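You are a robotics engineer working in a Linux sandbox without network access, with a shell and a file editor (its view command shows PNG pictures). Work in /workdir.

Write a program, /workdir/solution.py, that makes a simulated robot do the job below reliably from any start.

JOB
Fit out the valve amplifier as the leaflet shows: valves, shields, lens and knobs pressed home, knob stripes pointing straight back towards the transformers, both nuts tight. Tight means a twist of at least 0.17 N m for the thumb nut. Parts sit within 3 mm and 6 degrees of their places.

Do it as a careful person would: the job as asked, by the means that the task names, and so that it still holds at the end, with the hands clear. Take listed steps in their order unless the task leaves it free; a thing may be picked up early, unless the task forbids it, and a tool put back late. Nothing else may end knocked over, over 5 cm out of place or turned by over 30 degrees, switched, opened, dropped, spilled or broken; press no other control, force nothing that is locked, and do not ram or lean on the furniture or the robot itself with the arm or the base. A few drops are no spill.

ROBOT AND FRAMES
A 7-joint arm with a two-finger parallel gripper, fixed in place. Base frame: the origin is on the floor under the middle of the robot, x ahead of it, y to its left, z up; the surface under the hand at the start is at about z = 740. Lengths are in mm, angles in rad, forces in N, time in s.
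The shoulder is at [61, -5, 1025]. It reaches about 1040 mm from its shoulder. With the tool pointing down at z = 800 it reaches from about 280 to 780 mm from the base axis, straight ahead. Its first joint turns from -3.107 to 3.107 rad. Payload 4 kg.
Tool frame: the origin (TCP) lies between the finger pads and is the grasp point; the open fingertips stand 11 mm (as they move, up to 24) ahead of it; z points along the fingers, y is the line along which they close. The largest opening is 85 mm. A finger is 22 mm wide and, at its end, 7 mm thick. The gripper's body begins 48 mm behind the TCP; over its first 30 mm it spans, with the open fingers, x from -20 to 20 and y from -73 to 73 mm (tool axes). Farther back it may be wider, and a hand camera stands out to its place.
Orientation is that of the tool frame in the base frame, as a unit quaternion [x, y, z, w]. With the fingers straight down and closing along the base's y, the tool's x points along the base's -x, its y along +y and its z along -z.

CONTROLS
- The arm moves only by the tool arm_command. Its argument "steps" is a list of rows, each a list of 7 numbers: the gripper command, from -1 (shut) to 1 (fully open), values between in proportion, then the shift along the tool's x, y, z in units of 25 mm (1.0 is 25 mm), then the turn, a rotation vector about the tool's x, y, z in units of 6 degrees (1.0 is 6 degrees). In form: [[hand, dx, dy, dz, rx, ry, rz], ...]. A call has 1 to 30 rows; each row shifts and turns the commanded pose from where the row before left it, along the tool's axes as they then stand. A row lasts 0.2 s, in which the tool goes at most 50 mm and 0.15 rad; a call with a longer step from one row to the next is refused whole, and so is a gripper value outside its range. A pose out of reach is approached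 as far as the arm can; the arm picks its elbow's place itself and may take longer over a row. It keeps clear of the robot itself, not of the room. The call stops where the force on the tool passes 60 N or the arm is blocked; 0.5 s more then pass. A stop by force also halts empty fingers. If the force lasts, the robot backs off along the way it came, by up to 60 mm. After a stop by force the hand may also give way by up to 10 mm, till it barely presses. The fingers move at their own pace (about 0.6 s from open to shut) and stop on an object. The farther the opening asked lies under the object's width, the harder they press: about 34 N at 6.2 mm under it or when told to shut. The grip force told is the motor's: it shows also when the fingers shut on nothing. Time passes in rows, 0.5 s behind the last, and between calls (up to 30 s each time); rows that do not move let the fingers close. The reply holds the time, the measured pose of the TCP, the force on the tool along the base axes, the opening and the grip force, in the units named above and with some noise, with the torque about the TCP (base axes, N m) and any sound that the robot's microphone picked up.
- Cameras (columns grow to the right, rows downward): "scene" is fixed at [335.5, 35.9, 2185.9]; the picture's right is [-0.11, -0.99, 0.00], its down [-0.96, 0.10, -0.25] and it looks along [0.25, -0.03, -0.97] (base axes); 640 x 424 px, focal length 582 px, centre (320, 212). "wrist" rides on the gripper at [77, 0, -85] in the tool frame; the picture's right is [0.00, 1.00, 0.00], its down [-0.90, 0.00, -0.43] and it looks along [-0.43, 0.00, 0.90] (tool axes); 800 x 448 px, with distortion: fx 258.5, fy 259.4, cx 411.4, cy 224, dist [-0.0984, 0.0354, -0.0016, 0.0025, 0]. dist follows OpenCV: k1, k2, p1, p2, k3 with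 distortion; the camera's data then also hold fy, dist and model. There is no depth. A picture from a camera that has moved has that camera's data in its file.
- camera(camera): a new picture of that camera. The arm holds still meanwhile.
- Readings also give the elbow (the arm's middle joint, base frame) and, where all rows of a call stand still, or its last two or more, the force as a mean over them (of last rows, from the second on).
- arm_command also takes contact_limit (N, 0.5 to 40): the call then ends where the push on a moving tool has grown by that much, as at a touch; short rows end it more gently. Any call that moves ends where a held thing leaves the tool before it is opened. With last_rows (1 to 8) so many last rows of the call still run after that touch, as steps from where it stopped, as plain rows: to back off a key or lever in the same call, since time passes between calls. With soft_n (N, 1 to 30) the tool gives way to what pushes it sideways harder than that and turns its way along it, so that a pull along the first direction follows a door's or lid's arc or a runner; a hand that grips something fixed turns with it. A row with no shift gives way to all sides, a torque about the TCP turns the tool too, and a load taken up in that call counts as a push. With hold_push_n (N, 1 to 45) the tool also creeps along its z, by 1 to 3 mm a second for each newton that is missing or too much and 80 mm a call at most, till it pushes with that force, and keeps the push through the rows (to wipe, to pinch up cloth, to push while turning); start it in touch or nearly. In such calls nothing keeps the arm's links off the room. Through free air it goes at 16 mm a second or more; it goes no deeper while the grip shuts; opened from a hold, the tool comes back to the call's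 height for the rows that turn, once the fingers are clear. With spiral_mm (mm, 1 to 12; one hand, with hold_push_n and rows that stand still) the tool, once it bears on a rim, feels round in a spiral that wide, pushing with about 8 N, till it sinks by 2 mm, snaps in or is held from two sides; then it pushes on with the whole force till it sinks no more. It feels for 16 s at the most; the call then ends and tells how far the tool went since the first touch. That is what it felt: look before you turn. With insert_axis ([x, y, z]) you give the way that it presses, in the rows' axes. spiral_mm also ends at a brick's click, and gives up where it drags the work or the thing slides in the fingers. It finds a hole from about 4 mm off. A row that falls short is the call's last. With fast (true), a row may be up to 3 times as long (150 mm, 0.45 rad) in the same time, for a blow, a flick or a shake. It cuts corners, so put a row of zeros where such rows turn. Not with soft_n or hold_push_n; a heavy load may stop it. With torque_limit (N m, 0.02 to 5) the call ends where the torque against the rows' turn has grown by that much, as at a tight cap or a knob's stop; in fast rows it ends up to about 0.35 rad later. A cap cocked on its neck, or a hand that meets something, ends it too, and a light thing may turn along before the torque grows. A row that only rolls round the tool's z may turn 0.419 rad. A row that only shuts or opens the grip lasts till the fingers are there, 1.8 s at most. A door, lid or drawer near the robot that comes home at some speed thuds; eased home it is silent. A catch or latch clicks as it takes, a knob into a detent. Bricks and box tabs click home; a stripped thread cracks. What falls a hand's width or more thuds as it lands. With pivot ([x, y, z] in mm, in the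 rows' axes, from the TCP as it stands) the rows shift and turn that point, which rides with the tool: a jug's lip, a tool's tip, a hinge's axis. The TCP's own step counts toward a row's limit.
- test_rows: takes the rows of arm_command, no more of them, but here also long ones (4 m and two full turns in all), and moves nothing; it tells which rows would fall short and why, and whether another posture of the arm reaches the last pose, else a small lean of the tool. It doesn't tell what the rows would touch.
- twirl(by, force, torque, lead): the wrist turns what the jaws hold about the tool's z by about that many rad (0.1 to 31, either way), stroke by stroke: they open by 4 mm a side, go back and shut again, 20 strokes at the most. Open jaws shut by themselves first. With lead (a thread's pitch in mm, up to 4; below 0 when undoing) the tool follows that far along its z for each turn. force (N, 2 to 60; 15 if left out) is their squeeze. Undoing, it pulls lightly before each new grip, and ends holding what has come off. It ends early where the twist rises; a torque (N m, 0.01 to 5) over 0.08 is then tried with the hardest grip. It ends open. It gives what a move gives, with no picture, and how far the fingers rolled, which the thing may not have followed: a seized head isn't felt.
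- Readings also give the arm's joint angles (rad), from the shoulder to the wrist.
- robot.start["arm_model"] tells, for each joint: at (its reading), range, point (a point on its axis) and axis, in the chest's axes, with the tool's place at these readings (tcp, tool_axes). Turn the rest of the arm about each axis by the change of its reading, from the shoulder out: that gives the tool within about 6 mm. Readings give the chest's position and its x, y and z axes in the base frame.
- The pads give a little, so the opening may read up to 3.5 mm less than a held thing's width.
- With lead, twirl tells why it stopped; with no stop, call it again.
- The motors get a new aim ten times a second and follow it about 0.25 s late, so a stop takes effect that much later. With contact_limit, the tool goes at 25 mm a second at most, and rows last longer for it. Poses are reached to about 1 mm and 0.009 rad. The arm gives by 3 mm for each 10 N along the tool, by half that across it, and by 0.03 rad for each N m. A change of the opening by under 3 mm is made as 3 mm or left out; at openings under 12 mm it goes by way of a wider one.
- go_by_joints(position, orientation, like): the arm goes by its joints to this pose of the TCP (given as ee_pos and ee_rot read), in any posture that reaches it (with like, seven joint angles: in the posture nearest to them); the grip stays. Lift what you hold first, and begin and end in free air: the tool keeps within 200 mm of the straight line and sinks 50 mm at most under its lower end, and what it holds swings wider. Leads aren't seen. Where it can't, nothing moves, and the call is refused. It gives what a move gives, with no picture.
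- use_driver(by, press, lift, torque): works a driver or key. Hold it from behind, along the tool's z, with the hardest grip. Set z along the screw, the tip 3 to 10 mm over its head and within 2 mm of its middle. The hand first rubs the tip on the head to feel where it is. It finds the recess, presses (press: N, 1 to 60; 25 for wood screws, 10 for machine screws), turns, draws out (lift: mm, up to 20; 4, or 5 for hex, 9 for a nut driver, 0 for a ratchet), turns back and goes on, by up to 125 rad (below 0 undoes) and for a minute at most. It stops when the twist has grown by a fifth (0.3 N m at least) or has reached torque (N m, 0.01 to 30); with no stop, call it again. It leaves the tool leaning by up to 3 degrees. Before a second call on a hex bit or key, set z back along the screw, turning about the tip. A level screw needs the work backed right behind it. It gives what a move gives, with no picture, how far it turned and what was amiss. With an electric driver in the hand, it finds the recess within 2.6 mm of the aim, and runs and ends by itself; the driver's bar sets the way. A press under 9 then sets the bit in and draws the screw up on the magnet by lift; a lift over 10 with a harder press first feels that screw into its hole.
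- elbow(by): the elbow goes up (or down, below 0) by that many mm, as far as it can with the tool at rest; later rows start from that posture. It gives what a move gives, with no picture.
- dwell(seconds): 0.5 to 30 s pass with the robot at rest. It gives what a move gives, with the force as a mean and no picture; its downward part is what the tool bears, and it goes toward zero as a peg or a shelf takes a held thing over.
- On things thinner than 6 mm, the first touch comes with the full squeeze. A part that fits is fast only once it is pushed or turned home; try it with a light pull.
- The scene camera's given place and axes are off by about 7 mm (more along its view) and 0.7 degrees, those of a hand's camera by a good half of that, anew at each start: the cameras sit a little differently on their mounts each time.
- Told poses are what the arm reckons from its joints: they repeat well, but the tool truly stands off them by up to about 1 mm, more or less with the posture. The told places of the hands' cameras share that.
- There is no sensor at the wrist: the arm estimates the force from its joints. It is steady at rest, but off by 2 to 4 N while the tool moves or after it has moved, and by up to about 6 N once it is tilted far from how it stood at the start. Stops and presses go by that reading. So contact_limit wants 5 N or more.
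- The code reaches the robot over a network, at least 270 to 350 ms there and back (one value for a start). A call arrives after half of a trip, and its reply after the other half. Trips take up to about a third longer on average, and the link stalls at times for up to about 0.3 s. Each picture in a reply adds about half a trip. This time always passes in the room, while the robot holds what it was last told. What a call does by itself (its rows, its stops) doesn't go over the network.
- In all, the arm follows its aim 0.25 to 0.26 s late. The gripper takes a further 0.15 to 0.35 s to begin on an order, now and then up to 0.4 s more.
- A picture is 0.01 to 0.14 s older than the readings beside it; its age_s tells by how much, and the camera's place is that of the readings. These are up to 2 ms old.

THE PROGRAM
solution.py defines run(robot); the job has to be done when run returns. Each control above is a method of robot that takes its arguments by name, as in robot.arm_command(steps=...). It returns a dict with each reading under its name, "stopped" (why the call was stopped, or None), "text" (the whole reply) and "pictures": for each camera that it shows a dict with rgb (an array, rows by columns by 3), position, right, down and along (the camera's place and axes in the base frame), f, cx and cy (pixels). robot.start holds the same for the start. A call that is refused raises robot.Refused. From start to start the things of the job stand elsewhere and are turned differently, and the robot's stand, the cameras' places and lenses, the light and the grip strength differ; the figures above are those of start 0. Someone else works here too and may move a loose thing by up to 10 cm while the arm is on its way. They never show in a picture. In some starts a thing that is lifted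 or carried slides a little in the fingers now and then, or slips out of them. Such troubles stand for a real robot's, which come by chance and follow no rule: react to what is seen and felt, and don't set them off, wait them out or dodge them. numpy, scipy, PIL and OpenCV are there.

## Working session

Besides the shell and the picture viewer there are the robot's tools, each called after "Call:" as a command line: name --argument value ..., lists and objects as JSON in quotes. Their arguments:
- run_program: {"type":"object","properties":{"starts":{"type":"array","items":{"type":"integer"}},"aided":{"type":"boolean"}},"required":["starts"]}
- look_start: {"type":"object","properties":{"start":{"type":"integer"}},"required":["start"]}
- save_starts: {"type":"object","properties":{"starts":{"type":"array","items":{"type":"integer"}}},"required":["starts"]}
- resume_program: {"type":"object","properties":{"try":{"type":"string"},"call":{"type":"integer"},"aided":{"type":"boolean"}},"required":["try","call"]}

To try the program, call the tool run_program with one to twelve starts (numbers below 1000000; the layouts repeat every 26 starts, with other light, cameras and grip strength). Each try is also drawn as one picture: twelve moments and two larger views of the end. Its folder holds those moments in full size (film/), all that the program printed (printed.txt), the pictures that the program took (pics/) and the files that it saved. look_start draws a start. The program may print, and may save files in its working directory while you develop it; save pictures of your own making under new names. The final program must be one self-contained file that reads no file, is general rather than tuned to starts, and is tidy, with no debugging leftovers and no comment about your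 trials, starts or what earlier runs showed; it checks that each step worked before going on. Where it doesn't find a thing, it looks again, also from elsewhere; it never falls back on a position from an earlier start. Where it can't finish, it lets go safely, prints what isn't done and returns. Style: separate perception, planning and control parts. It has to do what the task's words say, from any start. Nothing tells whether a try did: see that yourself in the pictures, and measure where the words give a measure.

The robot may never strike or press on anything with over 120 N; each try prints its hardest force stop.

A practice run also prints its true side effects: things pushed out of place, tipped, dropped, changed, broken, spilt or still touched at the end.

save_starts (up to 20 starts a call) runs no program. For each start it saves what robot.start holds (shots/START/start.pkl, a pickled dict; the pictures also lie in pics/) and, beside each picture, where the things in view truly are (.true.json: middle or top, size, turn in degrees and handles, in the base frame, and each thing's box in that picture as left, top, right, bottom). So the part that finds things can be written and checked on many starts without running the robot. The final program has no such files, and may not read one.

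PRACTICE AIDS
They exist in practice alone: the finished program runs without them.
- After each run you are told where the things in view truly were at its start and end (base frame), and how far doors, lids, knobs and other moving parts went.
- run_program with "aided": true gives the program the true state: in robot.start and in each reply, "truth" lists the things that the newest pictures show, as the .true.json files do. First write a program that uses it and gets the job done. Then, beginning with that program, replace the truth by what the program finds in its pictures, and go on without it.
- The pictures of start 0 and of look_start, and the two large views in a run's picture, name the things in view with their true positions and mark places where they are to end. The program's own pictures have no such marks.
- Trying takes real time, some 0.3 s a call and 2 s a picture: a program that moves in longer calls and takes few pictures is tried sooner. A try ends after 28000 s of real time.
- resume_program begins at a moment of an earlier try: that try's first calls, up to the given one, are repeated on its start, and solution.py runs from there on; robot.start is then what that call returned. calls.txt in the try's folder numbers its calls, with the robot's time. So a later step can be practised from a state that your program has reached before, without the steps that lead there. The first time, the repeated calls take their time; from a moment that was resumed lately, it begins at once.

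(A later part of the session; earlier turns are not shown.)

```bash
cd /workdir; cat src/b1_view.py
```

```text
# ======================================================================================
# Perception
# ======================================================================================


class Lens:
    """A camera's place and optics. The correction of its mounting is a shift and a turn in its own axes."""

    def __init__(self, picture, correction):
        told = Pose(axes_from(picture["along"], np.array(picture["right"])), picture["position"])
        self.error = Pose(Rotation.from_rotvec(correction[3:]).as_matrix(), correction[:3])
        self.pose = told @ self.error
        self.focal = np.array([picture["f"], picture.get("fy", picture["f"])])
        self.centre = np.array([picture["cx"], picture["cy"]]) - 0.5
        self.distortion = np.array(picture.get("dist", np.zeros(5)), float)

    def project(self, points):
        """Pixels of points in the base frame; those behind the camera land far outside the picture."""
        return self.project_local((np.asarray(points, float) - self.pose.p) @ self.pose.R)

    def project_local(self, local):
        depth = np.maximum(local[..., 2], 1e-3)
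        x, y = np.clip(local[..., 0] / depth, -4, 4), np.clip(local[..., 1] / depth, -4, 4)
        k1, k2, p1, p2 = self.distortion[:4]
        r2 = x * x + y * y
        radial = 1 + r2 * (k1 + k2 * r2)
        bent = np.stack([x * radial + 2 * p1 * x * y + p2 * (r2 + 2 * x * x),
                         y * radial + 2 * p2 * x * y + p1 * (r2 + 2 * y * y)], -1)
        return bent * self.focal + self.centre


def sample(image, pixels, outside=0.0):
    """Image values at an array of (column, row) positions with two leading dimensions."""
    pixels = np.asarray(pixels, np.float32)
    return cv2.remap(image, pixels[..., 0], pixels[..., 1], cv2.INTER_LINEAR, borderValue=(outside,) * 3)


def plane_grid(frame, half_x, half_y, step):
    """Points on a frame's xy plane: rows run along its y, columns along its x."""
    x, y = (np.arange(-round(half / step), round(half / step) + 1) * step for half in (half_x, half_y))
    return frame.p + x[None, :, None] * frame.R[:, 0] + y[:, None, None] * frame.R[:, 1]


def fill_hull(mask, pixels, value):
    cv2.fillConvexPoly(mask, cv2.convexHull(np.clip(pixels, -3000, 3000).round().astype(np.int32)), value)


COLOURS = ["wood", "black", "glass", "dome", "pins", "steel", "hollow", "orange", "red", "brass"]


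def ramp(value, zero, one):
    return np.clip((value - zero) / (one - zero), 0, 1)


def colour_fits(light, redness, yellowness):
    """How well tones fit each of COLOURS, from 0 to 1. Wood is at zero in all three."""
    grey = ramp(yellowness, -0.05, -0.17) * ramp(redness, 0.15, 0.05)
    dull = ramp(yellowness, 0.45, 0.3) * ramp(redness, 0.3, 0.2)
    dark = ramp(light, -0.4, -0.8) * dull
    dim = ramp(light, -0.15, -0.4) * dull
    wood = ramp(np.abs(yellowness), 0.18, 0.1) * ramp(np.abs(redness), 0.13, 0.07) * ramp(light, -0.75, -0.4)
    return [wood,
            np.maximum(dark, 0.5 * grey),
            np.maximum(grey * ramp(light, 0.3, -0.3).clip(0.5), 0.6 * dim) * ramp(light, -1.2, -0.85),
            ramp(light, -0.3, -0.65) * dull,
            np.maximum(grey, 0.5 * dim),
            np.maximum(grey, 0.4 * dim) * ramp(light, -0.7, -0.45),
            np.maximum(dark, 0.5 * np.maximum(grey, dim)),
            ramp(redness, 0.12, 0.3) * ramp(redness, 0.85, 0.65) * ramp(yellowness, -0.2, 0),
            ramp(redness, 0.3, 0.7),
            ramp(yellowness, 0.15, 0.45) * ramp(redness, 0.38, 0.24)]


class View:
    """A picture of the hand camera, with the parts of it that the hand does not hide."""

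    def __init__(self, picture, opening, correction):
        self.picture, self.opening = picture, opening
        self.rgb = picture["rgb"].astype(np.float32)
        self.correct(correction)

    def correct(self, correction):
        self.lens = Lens(self.picture, correction)
        to_camera = (CAMERA_ON_HAND @ self.lens.error).inverse()
        fingers = [loft_points(piece, 20) * side for piece in finger_pieces(self.opening)
                   for side in ([1, 1, 1], [1, -1, 1])]
        hidden = np.zeros(self.rgb.shape[:2], np.uint8)
        for points in fingers + [loft_points(piece, 20) for piece in HAND_PIECES]:
            fill_hull(hidden, self.lens.project_local(to_camera(points)), 1)
        margin = 9 if np.any(correction) else 35
        self.clear = 1 - cv2.dilate(hidden, np.ones((margin, margin), np.uint8)).astype(np.float32)

    def tones(self):
        """Per pixel: brightness, red over green and green over blue, as logarithms, each against the wood nearby."""
        red, green, blue = cv2.split(np.log(cv2.GaussianBlur(self.rgb, (0, 0), 0.5) + 8))
        tones = cv2.merge([(red + 2 * green + blue) / 4, red - green, green - blue])
        coarse = tones[2::4, 2::4]
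        wood = (self.clear[2::4, 2::4] > 0) & np.all((coarse > [3.8, 0.13, 0.28]) & (coarse < [6, 0.45, 0.7]), axis=2)
        typical = np.median(coarse[wood], axis=0) if wood.sum() > 200 else np.array([4.7, 0.26, 0.46])
        weight = (wood & np.all(np.abs(coarse - typical) < [1, 0.07, 0.14], axis=2)).astype(np.float32)
        nearby = ((cv2.GaussianBlur(coarse * weight[..., None], (0, 0), 10) + 0.01 * typical)
                  / (cv2.GaussianBlur(weight, (0, 0), 10) + 0.01)[..., None])
        return tones - cv2.resize(nearby.astype(np.float32), tones.shape[1::-1])

    def colours(self):
        """One layer for each of COLOURS, stacked row-wise: how well each pixel fits it, from 0 to 255."""
        return (np.vstack(colour_fits(*cv2.split(self.tones))) * 255).astype(np.uint8)

    def colour_at(self, points, layers):
        """How well the points fit the given layers of COLOURS, from 0 to 1."""
        pixels = self.lens.project(points)
        rows = len(self.rgb)
        pixels[..., 1] = np.clip(pixels[..., 1], 0, rows - 1) + rows * layers
        return sample(self.colours, pixels) / np.float32(255)

    def flatten(self, image, points):
        """An image's values at a grid of points, and where these are in clear view."""
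        pixels = self.lens.project(points)
        return sample(image, pixels), sample(self.clear, pixels) > 0.99


# ---- The amplifier and the camera's mounting ----


def deck_print(x, y):
    """The brightness of the amplifier's deck at these points, seen from above, and where it counts."""
    def within(places, radius):
        return np.min([np.hypot(x - a, y - b) for a, b in places], axis=0) < radius

    shade = np.where(np.abs(y) < 111, np.where(np.abs(x) < 148, 1.0, np.where(np.abs(x) < 162, 0.15, 0.5)), 0.5)
    shade[within(RINGS, 21) & ~within(RINGS, 16.8)] = 0.1
    shade[within(COLLARS, 12) | within(DIALS + [LAMP], 4)] = 0.5
    for a, b in TRANSFORMERS:
        shade[(np.abs(x - a) < 39) & (np.abs(y - b) < 25)] = 0.1
    return shade, (np.abs(x) < 170) & (np.abs(y + 10) < 115)


def best_match(image, template, mask=None):
    """The best correlation, and its (x, y) offset from the image's middle in pixels."""
    scores = np.nan_to_num(cv2.matchTemplate(image, template, cv2.TM_CCOEFF_NORMED, mask=mask), posinf=0, neginf=0)
    _, score, _, (u, v) = cv2.minMaxLoc(scores)
    if not (0 < u < scores.shape[1] - 1 and 0 < v < scores.shape[0] - 1):
        return 0.0, np.zeros(2)
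    peak = [at + 0.5 * (before - after) / min(before + after - 2 * score, -1e-9)
            for at, (before, _, after) in ((u, scores[v, u - 1:u + 2]), (v, scores[v - 1:v + 2, u]))]
    return score, np.array(peak) - (np.array(scores.shape[::-1]) - 1) / 2


def slide_and_turn(image, frame, step, drawing, half, yaws):
    """Matches a drawing, which gives a shade and a mask for points, to an image taken over a frame's plane.

    Gives the best correlation and the drawing's pose there.
    """
    best = 0.0, frame
    for yaw in yaws:
        x, y, _ = plane_grid(Pose(turn(Z, -yaw), np.zeros(3)), half, half, step).transpose(2, 0, 1)
        shade, mask = (layer.astype(np.float32) for layer in drawing(x, y))
        score, offset = best_match(image.astype(np.float32), cv2.GaussianBlur(shade, (0, 0), 0.8), mask)
        if score > best[0]:
            best = score, frame @ Pose(turn(Z, yaw), np.append(offset * step, 0))
    return best


def degrees_range(half, step):
    return np.radians(np.arange(-half, half + step / 2, step))


def match_deck(view, guess, span, step, yaws):
    """Looks for the deck's print round a guess; gives the best score and pose."""
    blue, clear = view.flatten(np.sqrt(view.rgb[..., 2]), plane_grid(guess, span + 200, span + 200, step))
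    if clear.sum() * step ** 2 < 4e4:
        return 0.0, guess
    return slide_and_turn(np.where(clear, blue, np.median(blue[clear])), guess, step, deck_print, 200, yaws)


def find_amplifier(view):
    """The amplifier's rough pose in a picture, or None."""
    ahead = Pose(np.eye(3), np.append(view.lens.pose.p[:2] * 1.3, TABLE_Z + DECK_HEIGHT))
    _, rough = match_deck(view, ahead, 600, 5.0, degrees_range(177, 6))
    score, pose = match_deck(view, rough, 20, 2.0, degrees_range(6, 1))
    return pose if score > 0.5 else None


def mark_template(dial, step):
    """A printed dial or socket ring as a template and its mask."""
    x, y, _ = plane_grid(Pose(np.eye(3), np.zeros(3)), 24, 24, step).transpose(2, 0, 1)
    r = np.hypot(x, y)
    ink, mask = (r > 16.8) & (r < 21), (r > 12.5) & (r < 24)
    if dial:
        ink = np.any([np.hypot(x - 14.5 * math.sin(a), y - 14.5 * math.cos(a)) < (0.8 if a else 1.5)
                      for a in degrees_range(120, 30)], axis=0)
        mask = (r > 11.8) & (r < 18) & (y > -13)
    return cv2.GaussianBlur(1 - ink.astype(np.float32), (0, 0), 0.5 / step), mask.astype(np.float32)


def find_marks(view, amp, span):
    """The dials and rings seen near their expected places, as (point on the deck, pixel) pairs.

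    A wide search allows for a wrong scale, and takes only the rings.
    """
    step, found = 0.4, []
    searches = [(RINGS, False, 2, 0.4)] if span > 8 else [(DIALS, True, 1, 0.5), (RINGS, False, 2, 0.75)]
    for places, dial, channel, least in searches:
        template, mask = mark_template(dial, step)
        for x, y in places:
            frame = amp @ Pose(np.eye(3), [x, y, 0])
            patch, clear = view.flatten(view.rgb[..., channel], plane_grid(frame, 24 + span, 24 + span, step))
            if clear.mean() > 0.9:
                score, offset = best_match(patch, template, mask)
                if score > least:
                    found.append((np.array([x, y, 0.0]), view.lens.project(frame(np.append(offset * step, 0)))))
    return found


def adjust(views, sightings, amp, correction, with_camera):
    """Fits the amplifier's pose, and the camera's correction if asked, to the marks seen in each view.

    The arm's told poses are slightly off in each posture, so each view may also shift a little.
    """
    seen = [(view, *map(np.array, zip(*marks))) for view, marks in zip(views, sightings) if marks]
    spread = np.array([6, 6, 12, 0.015, 0.015, 0.015])

    def unpack(v):
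        return amp.turned(Z * v[3], amp.p).shifted(v[:3]), v[4:10] * spread if with_camera else correction

    def residuals(v):
        pose, mounting = unpack(v)
        errors = [(Lens(view.picture, mounting).project(pose(points) + shift) - pixels).ravel() / 0.3
                  for (view, points, pixels), shift in zip(seen, v[10:].reshape(-1, 3))]
        return np.concatenate(errors + [v[4:10], v[10:] / 0.4, [(pose.p[2] - TABLE_Z - DECK_HEIGHT) / 0.7]])

    start = np.concatenate([np.zeros(4), correction / spread, np.zeros(3 * len(seen))])
    return unpack(least_squares(residuals, start, loss="soft_l1", f_scale=2, x_scale="jac").x)


def calibrate(views, amp):
    """The amplifier's exact pose and the camera's correction, or None if too few marks are seen."""
    correction = np.zeros(6)
    guesses = [match_deck(view, amp, 20, 2.0, degrees_range(3, 1))[1] for view in views]
    for span in (16.0, 5.0, 2.5, 2.0):
        sightings = [find_marks(view, guess, span) for view, guess in zip(views, guesses)]
        if sum(len(marks) >= 2 for marks in sightings) < 4:
            return None
        amp, correction = adjust(views, sightings, amp, correction, with_camera=True)
        guesses = [amp] * len(views)
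        for view in views:
            view.correct(correction)
    return amp, correction
```

```bash
cd /workdir; cat src/b2_parts.py src/b3_room.py
```

```text
# ---- The loose parts ----


def appearance(kind, pose, eye, spacing=1.5):
    """What a part shows to a camera at eye: points in its own frame, their layers of COLOURS and their shares.

    The points are those of its near side, and a band of bare wood round its outline.
    """
    points, normals, areas, colours = surface(kind, spacing)
    eye = pose.inverse()(eye)
    weights = areas * np.sum(normals * unit(eye - points), axis=1) * np.where(colours == "pins", 0.5, 1)
    front = weights > 0
    screen = axes_from(eye, unit([0.3, 0.9, 0.1]))
    depth = np.linalg.norm(eye)
    flat = points @ screen
    corners = cv2.convexHull((flat[:, :2] * depth / (depth - flat[:, 2:])).astype(np.float32))[:, 0]
    corners = np.vstack([corners, corners[:1]])
    along = np.append(0, np.cumsum(np.linalg.norm(np.diff(corners, axis=0), axis=1)))
    stops = np.arange(0, along[-1], spacing)
    outline = np.column_stack([np.interp(stops, along, corners[:, i]) for i in range(2)])
    outward = unit(np.roll(outline, -1, 0) - np.roll(outline, 1, 0))[:, ::-1] * [1, -1]
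    band = np.vstack([outline + outward * gap for gap in (1.2, 2.7, 4.2)]) @ screen[:, :2].T
    layers = [COLOURS.index(colour) for colour in colours[front]] + [0] * len(band)
    shares = np.zeros((len(layers), 2))
    shares[:-len(band), 0], shares[-len(band):, 1] = weights[front] / weights[front].sum(), 1 / len(band)
    return np.vstack([points[front], band]), np.array(layers), shares


def agreement(fits, shares):
    """One score from 0 to 1 out of the colour fits of a part's body and of the band round it."""
    body, band = (fits @ shares).T
    return body * (0.2 + 0.8 * band)


class Likeness:
    """Scores poses of a part near a given one, from 0 to 1, by how well they explain some views."""

    def __init__(self, kind, pose, views):
        self.looks = []
        for view in views:
            points, layers, shares = appearance(kind, pose, view.lens.pose.p, 2.0 if kind.radius > 14 else 1.3)
            seen = sample(view.clear, view.lens.project(pose(points))[None])[0] > 0.99
            if shares[seen].sum(axis=0).min() > 0.4:
                self.looks.append((view, points[seen], layers[seen], shares[seen] / shares[seen].sum(axis=0)))

    def __call__(self, poses):
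        scores = [agreement(view.colour_at(np.stack([pose(points) for pose in poses]), layers), shares)
                  for view, points, layers, shares in self.looks]
        return np.mean(scores, axis=0) if scores else np.zeros(len(poses))


def climb(score, pose, shifts, turns, steps):
    """Improves a pose by shifts along some directions and turns about some axes (given in rad per mm)."""
    moves = [(shift, np.zeros(3)) for shift in shifts] + [(np.zeros(3), axis) for axis in turns]
    moves = np.array(moves).reshape(-1, 6)
    for step in steps:
        trials = [pose.turned(move[3:], pose.p).shifted(move[:3]) for move in np.vstack([moves, -moves]) * step]
        here, *others = score([pose] + trials)
        ahead, behind = np.reshape(others, (2, -1))
        amounts = np.clip(0.5 * (ahead - behind) / np.maximum(2 * here - ahead - behind, 1e-4), -1, 1)
        move = amounts * step @ moves
        pose = pose.turned(move[3:], pose.p).shifted(move[:3])
    return pose


def fit_part(kind, pose, views, free=False, rough=4.0):
    """The part that fits the views best near a pose: at rest on its support, or else free in space."""
    lever = GUARD_HALF_LENGTH / 2 if kind is GUARD else max(kind.top * 0.7, 15)
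    along = unit(pose.axis * [1, 1, 0]) if kind.lying and not free else unit(pose.R[:, 0] * [1, 1, 0])
    shifts, turns = [along, np.cross(Z, along)], [Z / lever] if kind.lying or kind is GUARD else []
    if free:
        shifts, turns = list(pose.R.T), list(pose.R.T[:3 if kind is GUARD else 2] / lever)
    for steps in ((rough, rough, rough * 0.6, 2), (1.5, 1.0, 1.0)):
        likeness = Likeness(kind, pose, views)
        pose = climb(likeness, pose, shifts, turns, steps)
    return Part(kind, pose, likeness([pose])[0])


def best_views(point, views, count, clear_sight):
    """The views that show a point largest and most from above."""
    def quality(view):
        ray = view.lens.pose.p - point
        return unit(ray)[2] ** 2 / np.linalg.norm(ray)

    rim = point + 25 * np.array([[X, -X, Y, -Y]])
    usable = (view for view in sorted(views, key=quality, reverse=True)
              if sample(view.clear, view.lens.project(rim)).min() > 0.99 and clear_sight(point, view.lens.pose.p))
    return list(itertools.islice(usable, count))


def mosaic(views, points, images):
    """The views' images blended over a grid of points, each where it is seen most from above."""
    total, weights = 0.0, 1e-9
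    for view in views:
        pixels = view.lens.project(points)
        ray = view.lens.pose.p - points
        distance = np.linalg.norm(ray, axis=-1)
        weight = (sample(view.clear, pixels) > 0.99) * (ray[..., 2] / distance) ** 16 * (300 / distance) ** 2
        weight = weight.astype(np.float32)
        total = total + weight * np.array([sample(image, pixels) for image in images(view)])
        weights = weights + weight
    return total / weights


def propose(views, kinds, centre, half, level=TABLE_Z, step=2.5):
    """Rough resting poses that look like parts of these kinds in a square round a centre."""
    grid = plane_grid(Pose(np.eye(3), [*centre[:2], level + 14]), half, half, step)
    layers = mosaic(views, grid, lambda view: np.split(view.colours, len(COLOURS))) / 255
    solid = (cv2.blur(layers[1:].max(axis=0), (3, 3)) > 0.45).astype(np.uint8)
    solid &= 1 - cv2.morphologyEx(solid, cv2.MORPH_OPEN, np.ones((round(90 / step),) * 2, np.uint8))
    seeds = np.flatnonzero(solid)
    places = grid.reshape(-1, 3)[seeds]
    for kind in kinds:
        yaws = np.arange(0, math.tau, math.tau / 24) if kind.lying else np.arange(0, math.pi, 0.06)[:99 if kind is GUARD else 1]
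        scores = []
        for yaw in yaws:
            pose = resting_pose(kind, 0, 0, yaw)
            points, layer, shares = appearance(kind, pose, pose.p + 1e4 * Z, 7.0 if kind is GUARD else 4.0)
            x, y = np.round(pose(points)[:, :2] / step).astype(int).T
            offsets = (layer * len(grid) + y) * len(grid) + x
            scores.append(agreement(layers.take(seeds[:, None] + offsets, mode="clip"), shares))
        best, which = np.max(scores, axis=0), np.argmax(scores, axis=0)
        for _ in range(len(kind.places) + 4):
            if not len(best) or best.max() < 0.35:
                break
            i = best.argmax()
            yield kind, resting_pose(kind, *places[i, :2], yaws[which[i]]).shifted((level - TABLE_Z) * Z)
            best[np.linalg.norm(places - places[i], axis=1) < (100 if kind is GUARD else 0.4 * kind.top + 10)] = 0


def end_over_end(pose):
    return pose.turned(Z * math.pi, pose.p)


def seam_side(part, views):
    """Above zero if a shield's seam lies near the end taken as the open one, below zero if near the other."""
    verdict = 0.0
    heights = np.arange(-21, 21.1, 0.5)
    for view in views:
        towards = axes_from(part.pose.axis, view.lens.pose.p - part.pose.p)
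        arc = 14 * np.array([towards @ heading(a) for a in np.linspace(-0.8, 0.8, 15)])
        light, clear = view.flatten(view.tones[..., 0], part.pose.p + arc[:, None] + np.outer(heights, part.pose.axis))
        if clear.all():
            line = light.mean(axis=0)
            dip = (line[:-10] + line[10:]) / 2 - line[5:-5]
            verdict += dip[np.abs(heights[5:-5] + 15) < 2].max() - dip[np.abs(heights[5:-5] - 15) < 2].max()
    return verdict


def stripe_pose(knob, views):
    """A knob's pose with its x axis along the stripe on its top."""
    def stripe(x, y):
        return ramp(np.abs(y), 1.6, 1.0) * ramp(x, -0.3, 0.3), np.hypot(x, y) < 10

    top = knob.shifted(knob.axis * KNOB.top)
    for yaws in (degrees_range(174, 12), degrees_range(10, 0.5)):
        blue = mosaic(views, plane_grid(top, 13, 13, 0.3), lambda view: [view.rgb[..., 2]])[0]
        top = Pose(slide_and_turn(blue, top, 0.3, stripe, 11, yaws)[1].R, top.p)
    return Pose(top.R, knob.p)


def examine(kind, pose, views, rough=4.0):
    """Fits a resting part, and settles which way round it lies."""
    part = fit_part(kind, pose, views, rough=rough)
    if kind in (SMALL, SHIELD):
        other = fit_part(kind, end_over_end(part.pose), views)
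        seam = 0.15 * seam_side(part, views) if kind is SHIELD else 0
        if other.score > part.score + seam:
            part = other
    if kind is KNOB and views:
        part.pose = stripe_pose(part.pose, views)
    return part


def overlap(a, b):
    """True if one part's core runs through the other."""
    def core(part):
        if part.kind is GUARD:
            return part.pose(np.outer(np.linspace(-115, 115, 24), X))
        reach = max(part.kind.top - part.kind.radius, 0)
        return part.pose(np.outer(np.linspace(-reach, reach, 9), Z))

    apart = np.linalg.norm(core(a)[:, None] - core(b), axis=2).min()
    return apart < 0.7 * (a.kind.radius + b.kind.radius)


# ---- What else stands on the table ----


def find_rack(views, centre):
    """The pose of the valve rack, found by its holes, or None."""
    def rack_print(x, y):
        holes = np.any([np.hypot(x - a, y - b) < r for a, b, r in RACK_HOLES], axis=0)
        board = (np.abs(x) < RACK_SIZE[0] / 2) & (np.abs(y) < RACK_SIZE[1] / 2)
        return np.where(holes, -1, 0.25 * board), (np.abs(x) < 108) & (np.abs(y) < 63)

    def shade(view):
        light, redness, yellowness = cv2.split(view.tones)
        return [np.where((yellowness > -0.17) & (redness < 0.15), (light - yellowness).clip(-0.6, 0.2), 0)]

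    pose = Pose(np.eye(3), [*centre[:2], TABLE_Z + RACK_SIZE[2]])
    for span, step, yaws in ((560, 4.0, degrees_range(178, 4)), (10, 1.0, degrees_range(4, 0.5))):
        image = mosaic(views, plane_grid(pose, span + 124, span + 124, step), shade)[0]
        score, pose = slide_and_turn(image + 0.01 * np.sin(np.indices(image.shape).sum(axis=0) * 2.0),
                                     pose, step, rack_print, 124, yaws)
    return pose if score > 0.45 else None


TALL_Z, RISER_Z = 1135.0, 860.0


def carve(views, amp, frame, half, step):
    """Heights of whatever stands round the amplifier, over a grid.

    Space is empty where some view looks through it at bare wood, at the amplifier or at the floor by the robot.
    What reaches as high as the leaflet's riser is taken to be as tall as the leaflet.
    """
    table = plane_grid(frame, half, half, step)
    wood = mosaic(views, table, lambda view: [view.colours[:len(view.rgb)]])[0] > 100
    near = np.hypot(table[..., 0], table[..., 1])
    _, labels = cv2.connectedComponents((~cv2.morphologyEx(wood.astype(np.uint8), cv2.MORPH_OPEN, np.ones((5, 5)))
                                         & (near < np.linalg.norm(amp.p[:2]))).astype(np.uint8))
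    floor = (labels == labels.flat[near.argmin()]).astype(np.float32)
    levels = np.arange(TABLE_Z + 10, RISER_Z + 1, 10)
    empty = np.zeros((len(levels), *near.shape), bool)
    chassis = amp(loft_points([(z, -164, 164, -114, 114) for z in (0, -DECK_HEIGHT)], 20))
    for view in views:
        eye = view.lens.pose.p
        bare = cv2.erode((view.colours[:len(view.rgb)] > 128).astype(np.uint8), np.ones((3, 3)))
        if np.all((chassis - eye) @ view.lens.pose.axis > 20):
            fill_hull(bare, view.lens.project(chassis), 1)
        for level, z in zip(empty, levels):
            points = table + (z - TABLE_Z) * Z
            landing = eye + (points - eye) * (eye[2] - TABLE_Z) / max(eye[2] - z, 1)
            values, clear = view.flatten(bare, points)
            level |= clear & ((values > 0) | (sample(floor, (landing - table[0, 0])[..., :2] / step) > 0.5))
    empty |= floor > 0
    heights = np.full(near.shape, TABLE_Z, np.float32)
    for level, z in zip(empty, levels):
        heights[cv2.morphologyEx((~level).astype(np.uint8), cv2.MORPH_OPEN, np.ones((3, 3))) > 0] = z + 10
    tall = heights > RISER_Z
    heights[cv2.dilate(tall.astype(np.uint8), disc(15 / step)) > 0] = RISER_Z
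    heights[tall] = TALL_Z
    return cv2.dilate(heights, np.ones((3, 3)))


def disc(radius):
    return cv2.getStructuringElement(cv2.MORPH_ELLIPSE, (2 * round(radius) + 1,) * 2)


class HeightMap:
    """The height of the highest thing over each square millimetre of the bench."""

    HALF = 800

    def __init__(self, centre, heights):
        self.centre, self.heights = centre, heights
        self.corner = centre[:2] - self.HALF
        self.widened = {0: heights}

    def copy(self):
        return HeightMap(self.centre, self.heights.copy())

    def cells(self, points):
        column, row = np.moveaxis(np.clip(points[..., :2] - self.corner + 0.5, 0, 2 * self.HALF).astype(int), -1, 0)
        return row, column

    def at(self, points, margin=0):
        """The greatest height within a margin round each point."""
        if margin not in self.widened:
            self.widened[margin] = cv2.dilate(self.heights, disc(margin))
        return self.widened[margin][self.cells(points)]

    def footprint(self, points, margin=0):
        """The cells under the convex hull of some points, as a window of the map and a mask in it."""
        row, column = self.cells(points)
        top, left = max(row.min() - margin, 0), max(column.min() - margin, 0)
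        window = self.heights[top:row.max() + margin + 1, left:column.max() + margin + 1]
        mask = np.zeros(window.shape, np.uint8)
        fill_hull(mask, np.column_stack([column - left, row - top]), 1)
        return window, cv2.dilate(mask, disc(margin)) > 0

    def add_block(self, pose, x, y, half_x, half_y, height):
        corners = pose([(x + i * half_x, y + j * half_y, height) for i in (-1, 1) for j in (-1, 1)])
        window, mask = self.footprint(corners)
        window[mask] = np.maximum(window[mask], corners[0, 2])

    def add_part(self, part):
        points = part.pose(surface(part.kind, 0.7)[0])
        np.maximum.at(self.heights, self.cells(points), points[:, 2])

    def clear_sight(self, point, eye):
        """True if nothing taller than a lying part stands between a point and a camera."""
        ray = point + np.outer(np.linspace(0, 1, 60), eye - point)
        ray = ray[ray[:, 2] > point[2] + 38]
        return bool(np.all(self.at(ray) < ray[:, 2]))


def add_amplifier(room, amp):
    window, mask = room.footprint(amp(loft_points([(z, -162, 162, -112, 112) for z in (0, 1)])), 12)
    window[mask] = TABLE_Z
    room.add_block(amp, 0, 0, 163, 113, 2)
    for places, half_x, half_y, height in ((TRANSFORMERS, 41, 26, 67), ([CAPACITOR], 16, 16, 61), (POSTS, 7, 7, 94),
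                                           (POSTS, 3, 3, 110), (COLLARS, 12, 12, 12), (DIALS + [LAMP], 4, 4, 13)):
        for x, y in places:
            room.add_block(amp, x, y, half_x, half_y, height)
```

```bash
cd /workdir; cat src/c1_kin.py src/d_control.py dev/wrap.py dev/logs.py dev/data.py dev/rec.py dev/build.sh dev/mont.py
```

```text
# ======================================================================================
# Planning
# ======================================================================================


def euler_zyz(R):
    """Both sets of (roll, bend, roll) angles of a stack of rotations."""
    first = np.arctan2(R[:, 1, 2], R[:, 0, 2])
    rest = turn(Z, -first) @ R
    bend = np.arctan2(rest[:, 0, 2], rest[:, 2, 2])
    last = np.arctan2(rest[:, 1, 0], rest[:, 1, 1])
    return (np.column_stack([first, bend, last]),
            np.column_stack([wrap(first + math.pi), -bend, wrap(last + math.pi)]))


class Kinematics:
    """The arm's postures, from the model that the robot gives of itself."""

    SWIVELS = np.radians(np.arange(-50, 51, 5.0))

    def __init__(self, start):
        model = start["arm_model"]
        chest = Pose(np.array(start["chest axes"]).T, start["chest position"])
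        self.at = np.array(model["at"])
        self.low, self.high = np.array(model["range"]).T
        self.points = chest(model["point"])
        self.axes = unit(np.array(model["axis"]) @ chest.R.T)
        tool_axes = np.array(model["tool_axes"]) @ chest.R.T
        self.tool = Pose(axes_from(tool_axes[2], tool_axes[0]), chest(model["tcp"]))
        (tcp,), (R,), (joints,), (axes,) = self.forward(np.zeros(7))
        self.shoulder = np.append(joints[0, :2], joints[1, 2])
        self.upper, self.fore, self.hand = np.diff([joints[1, 2], joints[3, 2], joints[5, 2], tcp[2]])
        self.root = axes_from(Z, np.cross(axes[1], Z))
        self.flange = self.root.T @ R
        self.reach = self.upper + self.fore - 6

    def forward(self, q):
        """Tool positions, tool rotations, joint points and joint axes for a stack of postures."""
        q = np.atleast_2d(q)
        R, shift = np.tile(np.eye(3), (len(q), 1, 1)), np.zeros((len(q), 3))
        joints, axes = [], []
        for j in range(7):
            joints.append(R @ self.points[j] + shift)
            axes.append(R @ self.axes[j])
            R = R @ turn(self.axes[j], q[:, j] - self.at[j])
            shift = joints[-1] - R @ self.points[j]
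        return R @ self.tool.p + shift, R @ self.tool.R, np.stack(joints, 1), np.stack(axes, 1)

    def stretch(self, p, z):
        """Distance from the shoulder to the wrist for tool positions p and tool axes z."""
        return np.linalg.norm(p - self.hand * z - self.shoulder, axis=-1)

    def postures(self, pose):
        """Postures that reach a pose, and how awkward each one is."""
        span = pose.p - self.hand * pose.axis - self.shoulder
        d = np.linalg.norm(span)
        if not 260 < d < self.reach:
            return np.zeros((0, 7)), np.zeros(0)
        up, side, along = axes_from(span, Z).T
        rise = math.acos((self.upper ** 2 + d ** 2 - self.fore ** 2) / (2 * self.upper * d))
        lean = np.outer(np.cos(self.SWIVELS), up) + np.outer(np.sin(self.SWIVELS), side)
        upper = math.cos(rise) * along + math.sin(rise) * lean
        hinge = unit(np.cross(upper, span))
        bend = math.acos((d ** 2 - self.upper ** 2 - self.fore ** 2) / (2 * self.upper * self.fore))
        frames = np.stack([np.cross(hinge, upper), hinge, upper], -1)
        one, other = euler_zyz(self.root.T @ frames)
        shoulder = np.where(np.abs(one[:, 2:]) < np.abs(other[:, 2:]), one, other) * [1, 1, -1]
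        wrists = euler_zyz((frames @ turn(Y, bend)).transpose(0, 2, 1) @ pose.R @ self.flange.T)
        q = np.vstack([np.column_stack([shoulder, np.full(len(upper), bend), wrist * [-1, 1, -1]])
                       for wrist in wrists])
        room = np.minimum(q - self.low, self.high - q)
        cost = (1.2 * np.tile(self.SWIVELS, 2) ** 2 + 0.3 * q[:, 2] ** 2 + 0.03 * q[:, 4] ** 2
                + 12 * np.sum(np.maximum(0.4 - room, 0) ** 2, axis=1)
                + 6 * np.maximum(0.3 - np.abs(q[:, 5]), 0) ** 2)
        allowed = room.min(axis=1) > 0.1
        return q[allowed], cost[allowed]

    def posture(self, pose, near=None):
        """The best posture for a pose and its cost, or (None, inf)."""
        q, cost = self.postures(pose)
        if not len(q):
            return None, math.inf
        if near is not None:
            cost = cost + 0.15 * np.abs(q - near).max(axis=1) + 0.02 * np.abs(q - near).sum(axis=1)
        best = cost.argmin()
        return q[best], cost[best]


# ======================================================================================
# Control
# ======================================================================================


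class Arm:
    """Sends moves to the robot and keeps its latest readings."""

    def __init__(self, robot):
        self.robot = robot
        self.opening = FULL_OPENING
        self.note(robot.start)

    def note(self, reply):
        self.reply = reply
        self.pose = Pose(Rotation.from_quat(reply["ee_rot"]).as_matrix(), reply["ee_pos"])
        self.joints = np.array(reply["joint angles"])
        self.gap = reply["finger_gap"]
        return reply

    def row(self, shift=(0, 0, 0), rotation=(0, 0, 0)):
        return [self.opening / FULL_OPENING * 2 - 1, *(float(v) / 25 for v in shift),
                *(math.degrees(v) / 6 for v in rotation)]

    def run_rows(self, rows, **options):
        for first in range(0, len(rows), 30):
            if self.note(self.robot.arm_command(steps=rows[first:first + 30], **options))["stopped"]:
                return False
        return True

    def line(self, goal, step=30.0, **options):
        """Moves straight to a pose; False if the move was stopped."""
        rotation = Rotation.from_matrix(self.pose.R.T @ goal.R).as_rotvec()
        shift = goal.p - self.pose.p
        count = max(1, math.ceil(max(np.linalg.norm(shift) / step, np.linalg.norm(rotation) / 0.12)))
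        frames = self.pose.R @ Rotation.from_rotvec(np.outer(np.arange(count) / count, rotation)).as_matrix()
        return self.run_rows([self.row(R.T @ shift / count, rotation / count) for R in frames], **options)

    def swing(self, goal, posture):
        """Goes by the joints; False if the robot refuses or stops."""
        try:
            self.note(self.robot.go_by_joints(position=goal.p.tolist(), like=posture.tolist(),
                                              orientation=Rotation.from_matrix(goal.R).as_quat().tolist()))
        except self.robot.Refused:
            return False
        return not self.reply["stopped"]

    def set_opening(self, opening):
        self.opening = float(np.clip(opening, 0, FULL_OPENING))
        self.run_rows([self.row()])

    def picture(self, camera="wrist"):
        return self.robot.camera(camera=camera)["pictures"][camera]



# ---- development wrapper: logs every call so that a try can be replayed ----
import pickle as _pickle, time as _time


class _Logged:
    def __init__(self, robot):
        self._robot, self.Refused, self.start = robot, robot.Refused, robot.start
        self._file = open("log.pkl", "wb")
        self._n = 0
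        self._save("start", {}, robot.start)

    def _save(self, name, args, reply):
        if isinstance(reply, dict) and reply.get("pictures"):
            reply = dict(reply, pictures={c: dict(p, rgb=None) for c, p in reply["pictures"].items()})
        _pickle.dump((self._n, name, args, reply), self._file)
        self._file.flush()

    def __getattr__(self, name):
        def call(**args):
            self._n += 1
            try:
                reply = getattr(self._robot, name)(**args)
            except self.Refused as refusal:
                self._save(name, args, str(refusal))
                raise
            self._save(name, args, reply)
            return reply
        return call


_plain_run = run


def run(robot):
    _plain_run(_Logged(robot))
import pickle, cv2, numpy as np, glob, json
def load(d,pics=True):
    out=[]; f=open(f'{d}/log.pkl','rb')
    while True:
        try: out.append(pickle.load(f))
        except (EOFError,pickle.UnpicklingError): break
    if pics:
        files={c:sorted(glob.glob(f'{d}/pics/*_{c}.png'),key=lambda f:int(f.split('/')[-1].split('_')[0])) for c in('wrist','scene')}
        for n,name,args,r in out:
            if isinstance(r,dict) and r.get('pictures'):
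                for c,p in r['pictures'].items():
                    p['file']=files[c].pop(0); p['rgb']=cv2.imread(p['file'])[:,:,::-1].copy()
    return out
def shots(d):
    """wrist pictures with the gap at the time, and the merged truth"""
    L=load(d); out=[]; T=[]; gap=85
    for n,name,a,r in L:
        if not isinstance(r,dict): continue
        gap=r.get('finger_gap',gap)
        if r.get('pictures') and n: out.append((r['pictures']['wrist'],gap))
        for t in r.get('truth') or []:
            if not any(u['name']==t['name'] and np.abs(np.subtract(u['centre'],t['centre'])).max()<3 for u in T): T.append(t)
    return out,T,L[0][3]
import sys,pickle; sys.path.insert(0,'/workdir')
from dev.logs import *; from dev.mont import *; from lib import *
import lib
np.set_printoptions(suppress=True,precision=2,linewidth=200)
NAMES={'output valve':OUTPUT,'rectifier valve':RECTIFIER,'small valve':SMALL,'valve shield':SHIELD,'valve guard':GUARD,'thumb nut':NUT,'amplifier knob':KNOB,'lamp lens':LENS}
def scene(s):
    P,T,st=shots(f'/workdir/runs/014_start{s}'); R,p,corr=pickle.load(open('/workdir/tmp/cal.pkl','rb'))[s]
    V=[View(p_,g,corr) for p_,g in P]; parts=[]
    for t in T:
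        if t['name'] in NAMES:
            k=NAMES[t['name']]; y=t['yaw']+{OUTPUT:-90,RECTIFIER:-90,SMALL:-90,KNOB:90}.get(k,0)
            parts.append((k,resting_pose(k,*t['centre'][:2],math.radians(y)),t))
    return V,Pose(R,p),parts,T,st
FULL_OPENING=85.0
CAM=Pose(np.column_stack([Y,unit([-0.9027,0,-0.43]),unit([-0.43,0,0.9027])]),[77,0,-85])
def view_pose(eye,look,up):
    R=axes_from(look,np.cross(look,up)); return Pose(R,eye)@CAM.inverse()
def run(robot):
    arm=Arm(robot); kin=Kinematics(robot.start)
    def go(pose):
        q,c=kin.posture(pose,arm.joints)
        if q is None: print('no posture',pose.p.round()); return
        t=arm.reply['time_s']; q0=arm.joints
        ok=arm.swing(pose,q)
        if not ok or np.abs(arm.joints-q).max()>0.3: print('swing',ok,q.round(2),arm.joints.round(2))
        return robot.camera(camera='wrist')
    h=heading(math.radians(-15))
    r=go(view_pose(h*430+Z*1250,h*0.27-Z,h))
    c=np.array([t for t in r['truth']+robot.start['truth'] if t['name']=='valve amplifier'][0]['centre']); c[2]=792; b=bearing(c)
    for d,pitch,dist in ((-100,25,270),(-50,10,260),(50,-10,260),(120,20,260)):
        up=heading(b+math.radians(d)); look=unit(-Z+heading(b)*math.tan(math.radians(abs(pitch))))
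        pose=view_pose(c-heading(b)*20-up*50-look*dist,look,up); pose.p[2]=max(pose.p[2],950); go(pose)
    for rad,tilt,bs in ((400,0,(-36,0,36)),(570,0,(45,15,-15,-45)),(720,0.2,(-42,-21,0,21,42))):
        for d in bs:
            h=heading(b+math.radians(d)); go(view_pose(h*rad+Z*1080,h*tilt-Z,h))
#!/bin/bash
# build.sh OUT [extra files]
cd /workdir; out=$1; shift; cat src/a*.py src/b*.py src/c*.py src/d*.py $(ls src/e*.py 2>/dev/null) "$@" > $out
import sys, cv2, numpy as np
def mont(files,cols,out='tmp/a.png',scale=1,flip=False,crop=None):
    ims=[]
    for f in files:
        im=cv2.imread(f) if isinstance(f,str) else f
        if flip: im=im[::-1,::-1]
        if crop: im=im[crop[1]:crop[3],crop[0]:crop[2]]
        im=cv2.resize(np.ascontiguousarray(im),None,fx=scale,fy=scale,interpolation=cv2.INTER_CUBIC if scale>1 else cv2.INTER_AREA)
        if isinstance(f,str): cv2.putText(im,f.split('/')[-1][:-4],(3,14),0,.5,(0,255,255),1)
        ims.append(im)
    h=max(i.shape[0] for i in ims); w=max(i.shape[1] for i in ims)
    ims=[cv2.copyMakeBorder(i,0,h-i.shape[0],0,w-i.shape[1],0) for i in ims]
    while len(ims)%cols: ims.append(ims[0]*0)
    cv2.imwrite(out,np.vstack([np.hstack(ims[i:i+cols]) for i in range(0,len(ims),cols)]))
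```

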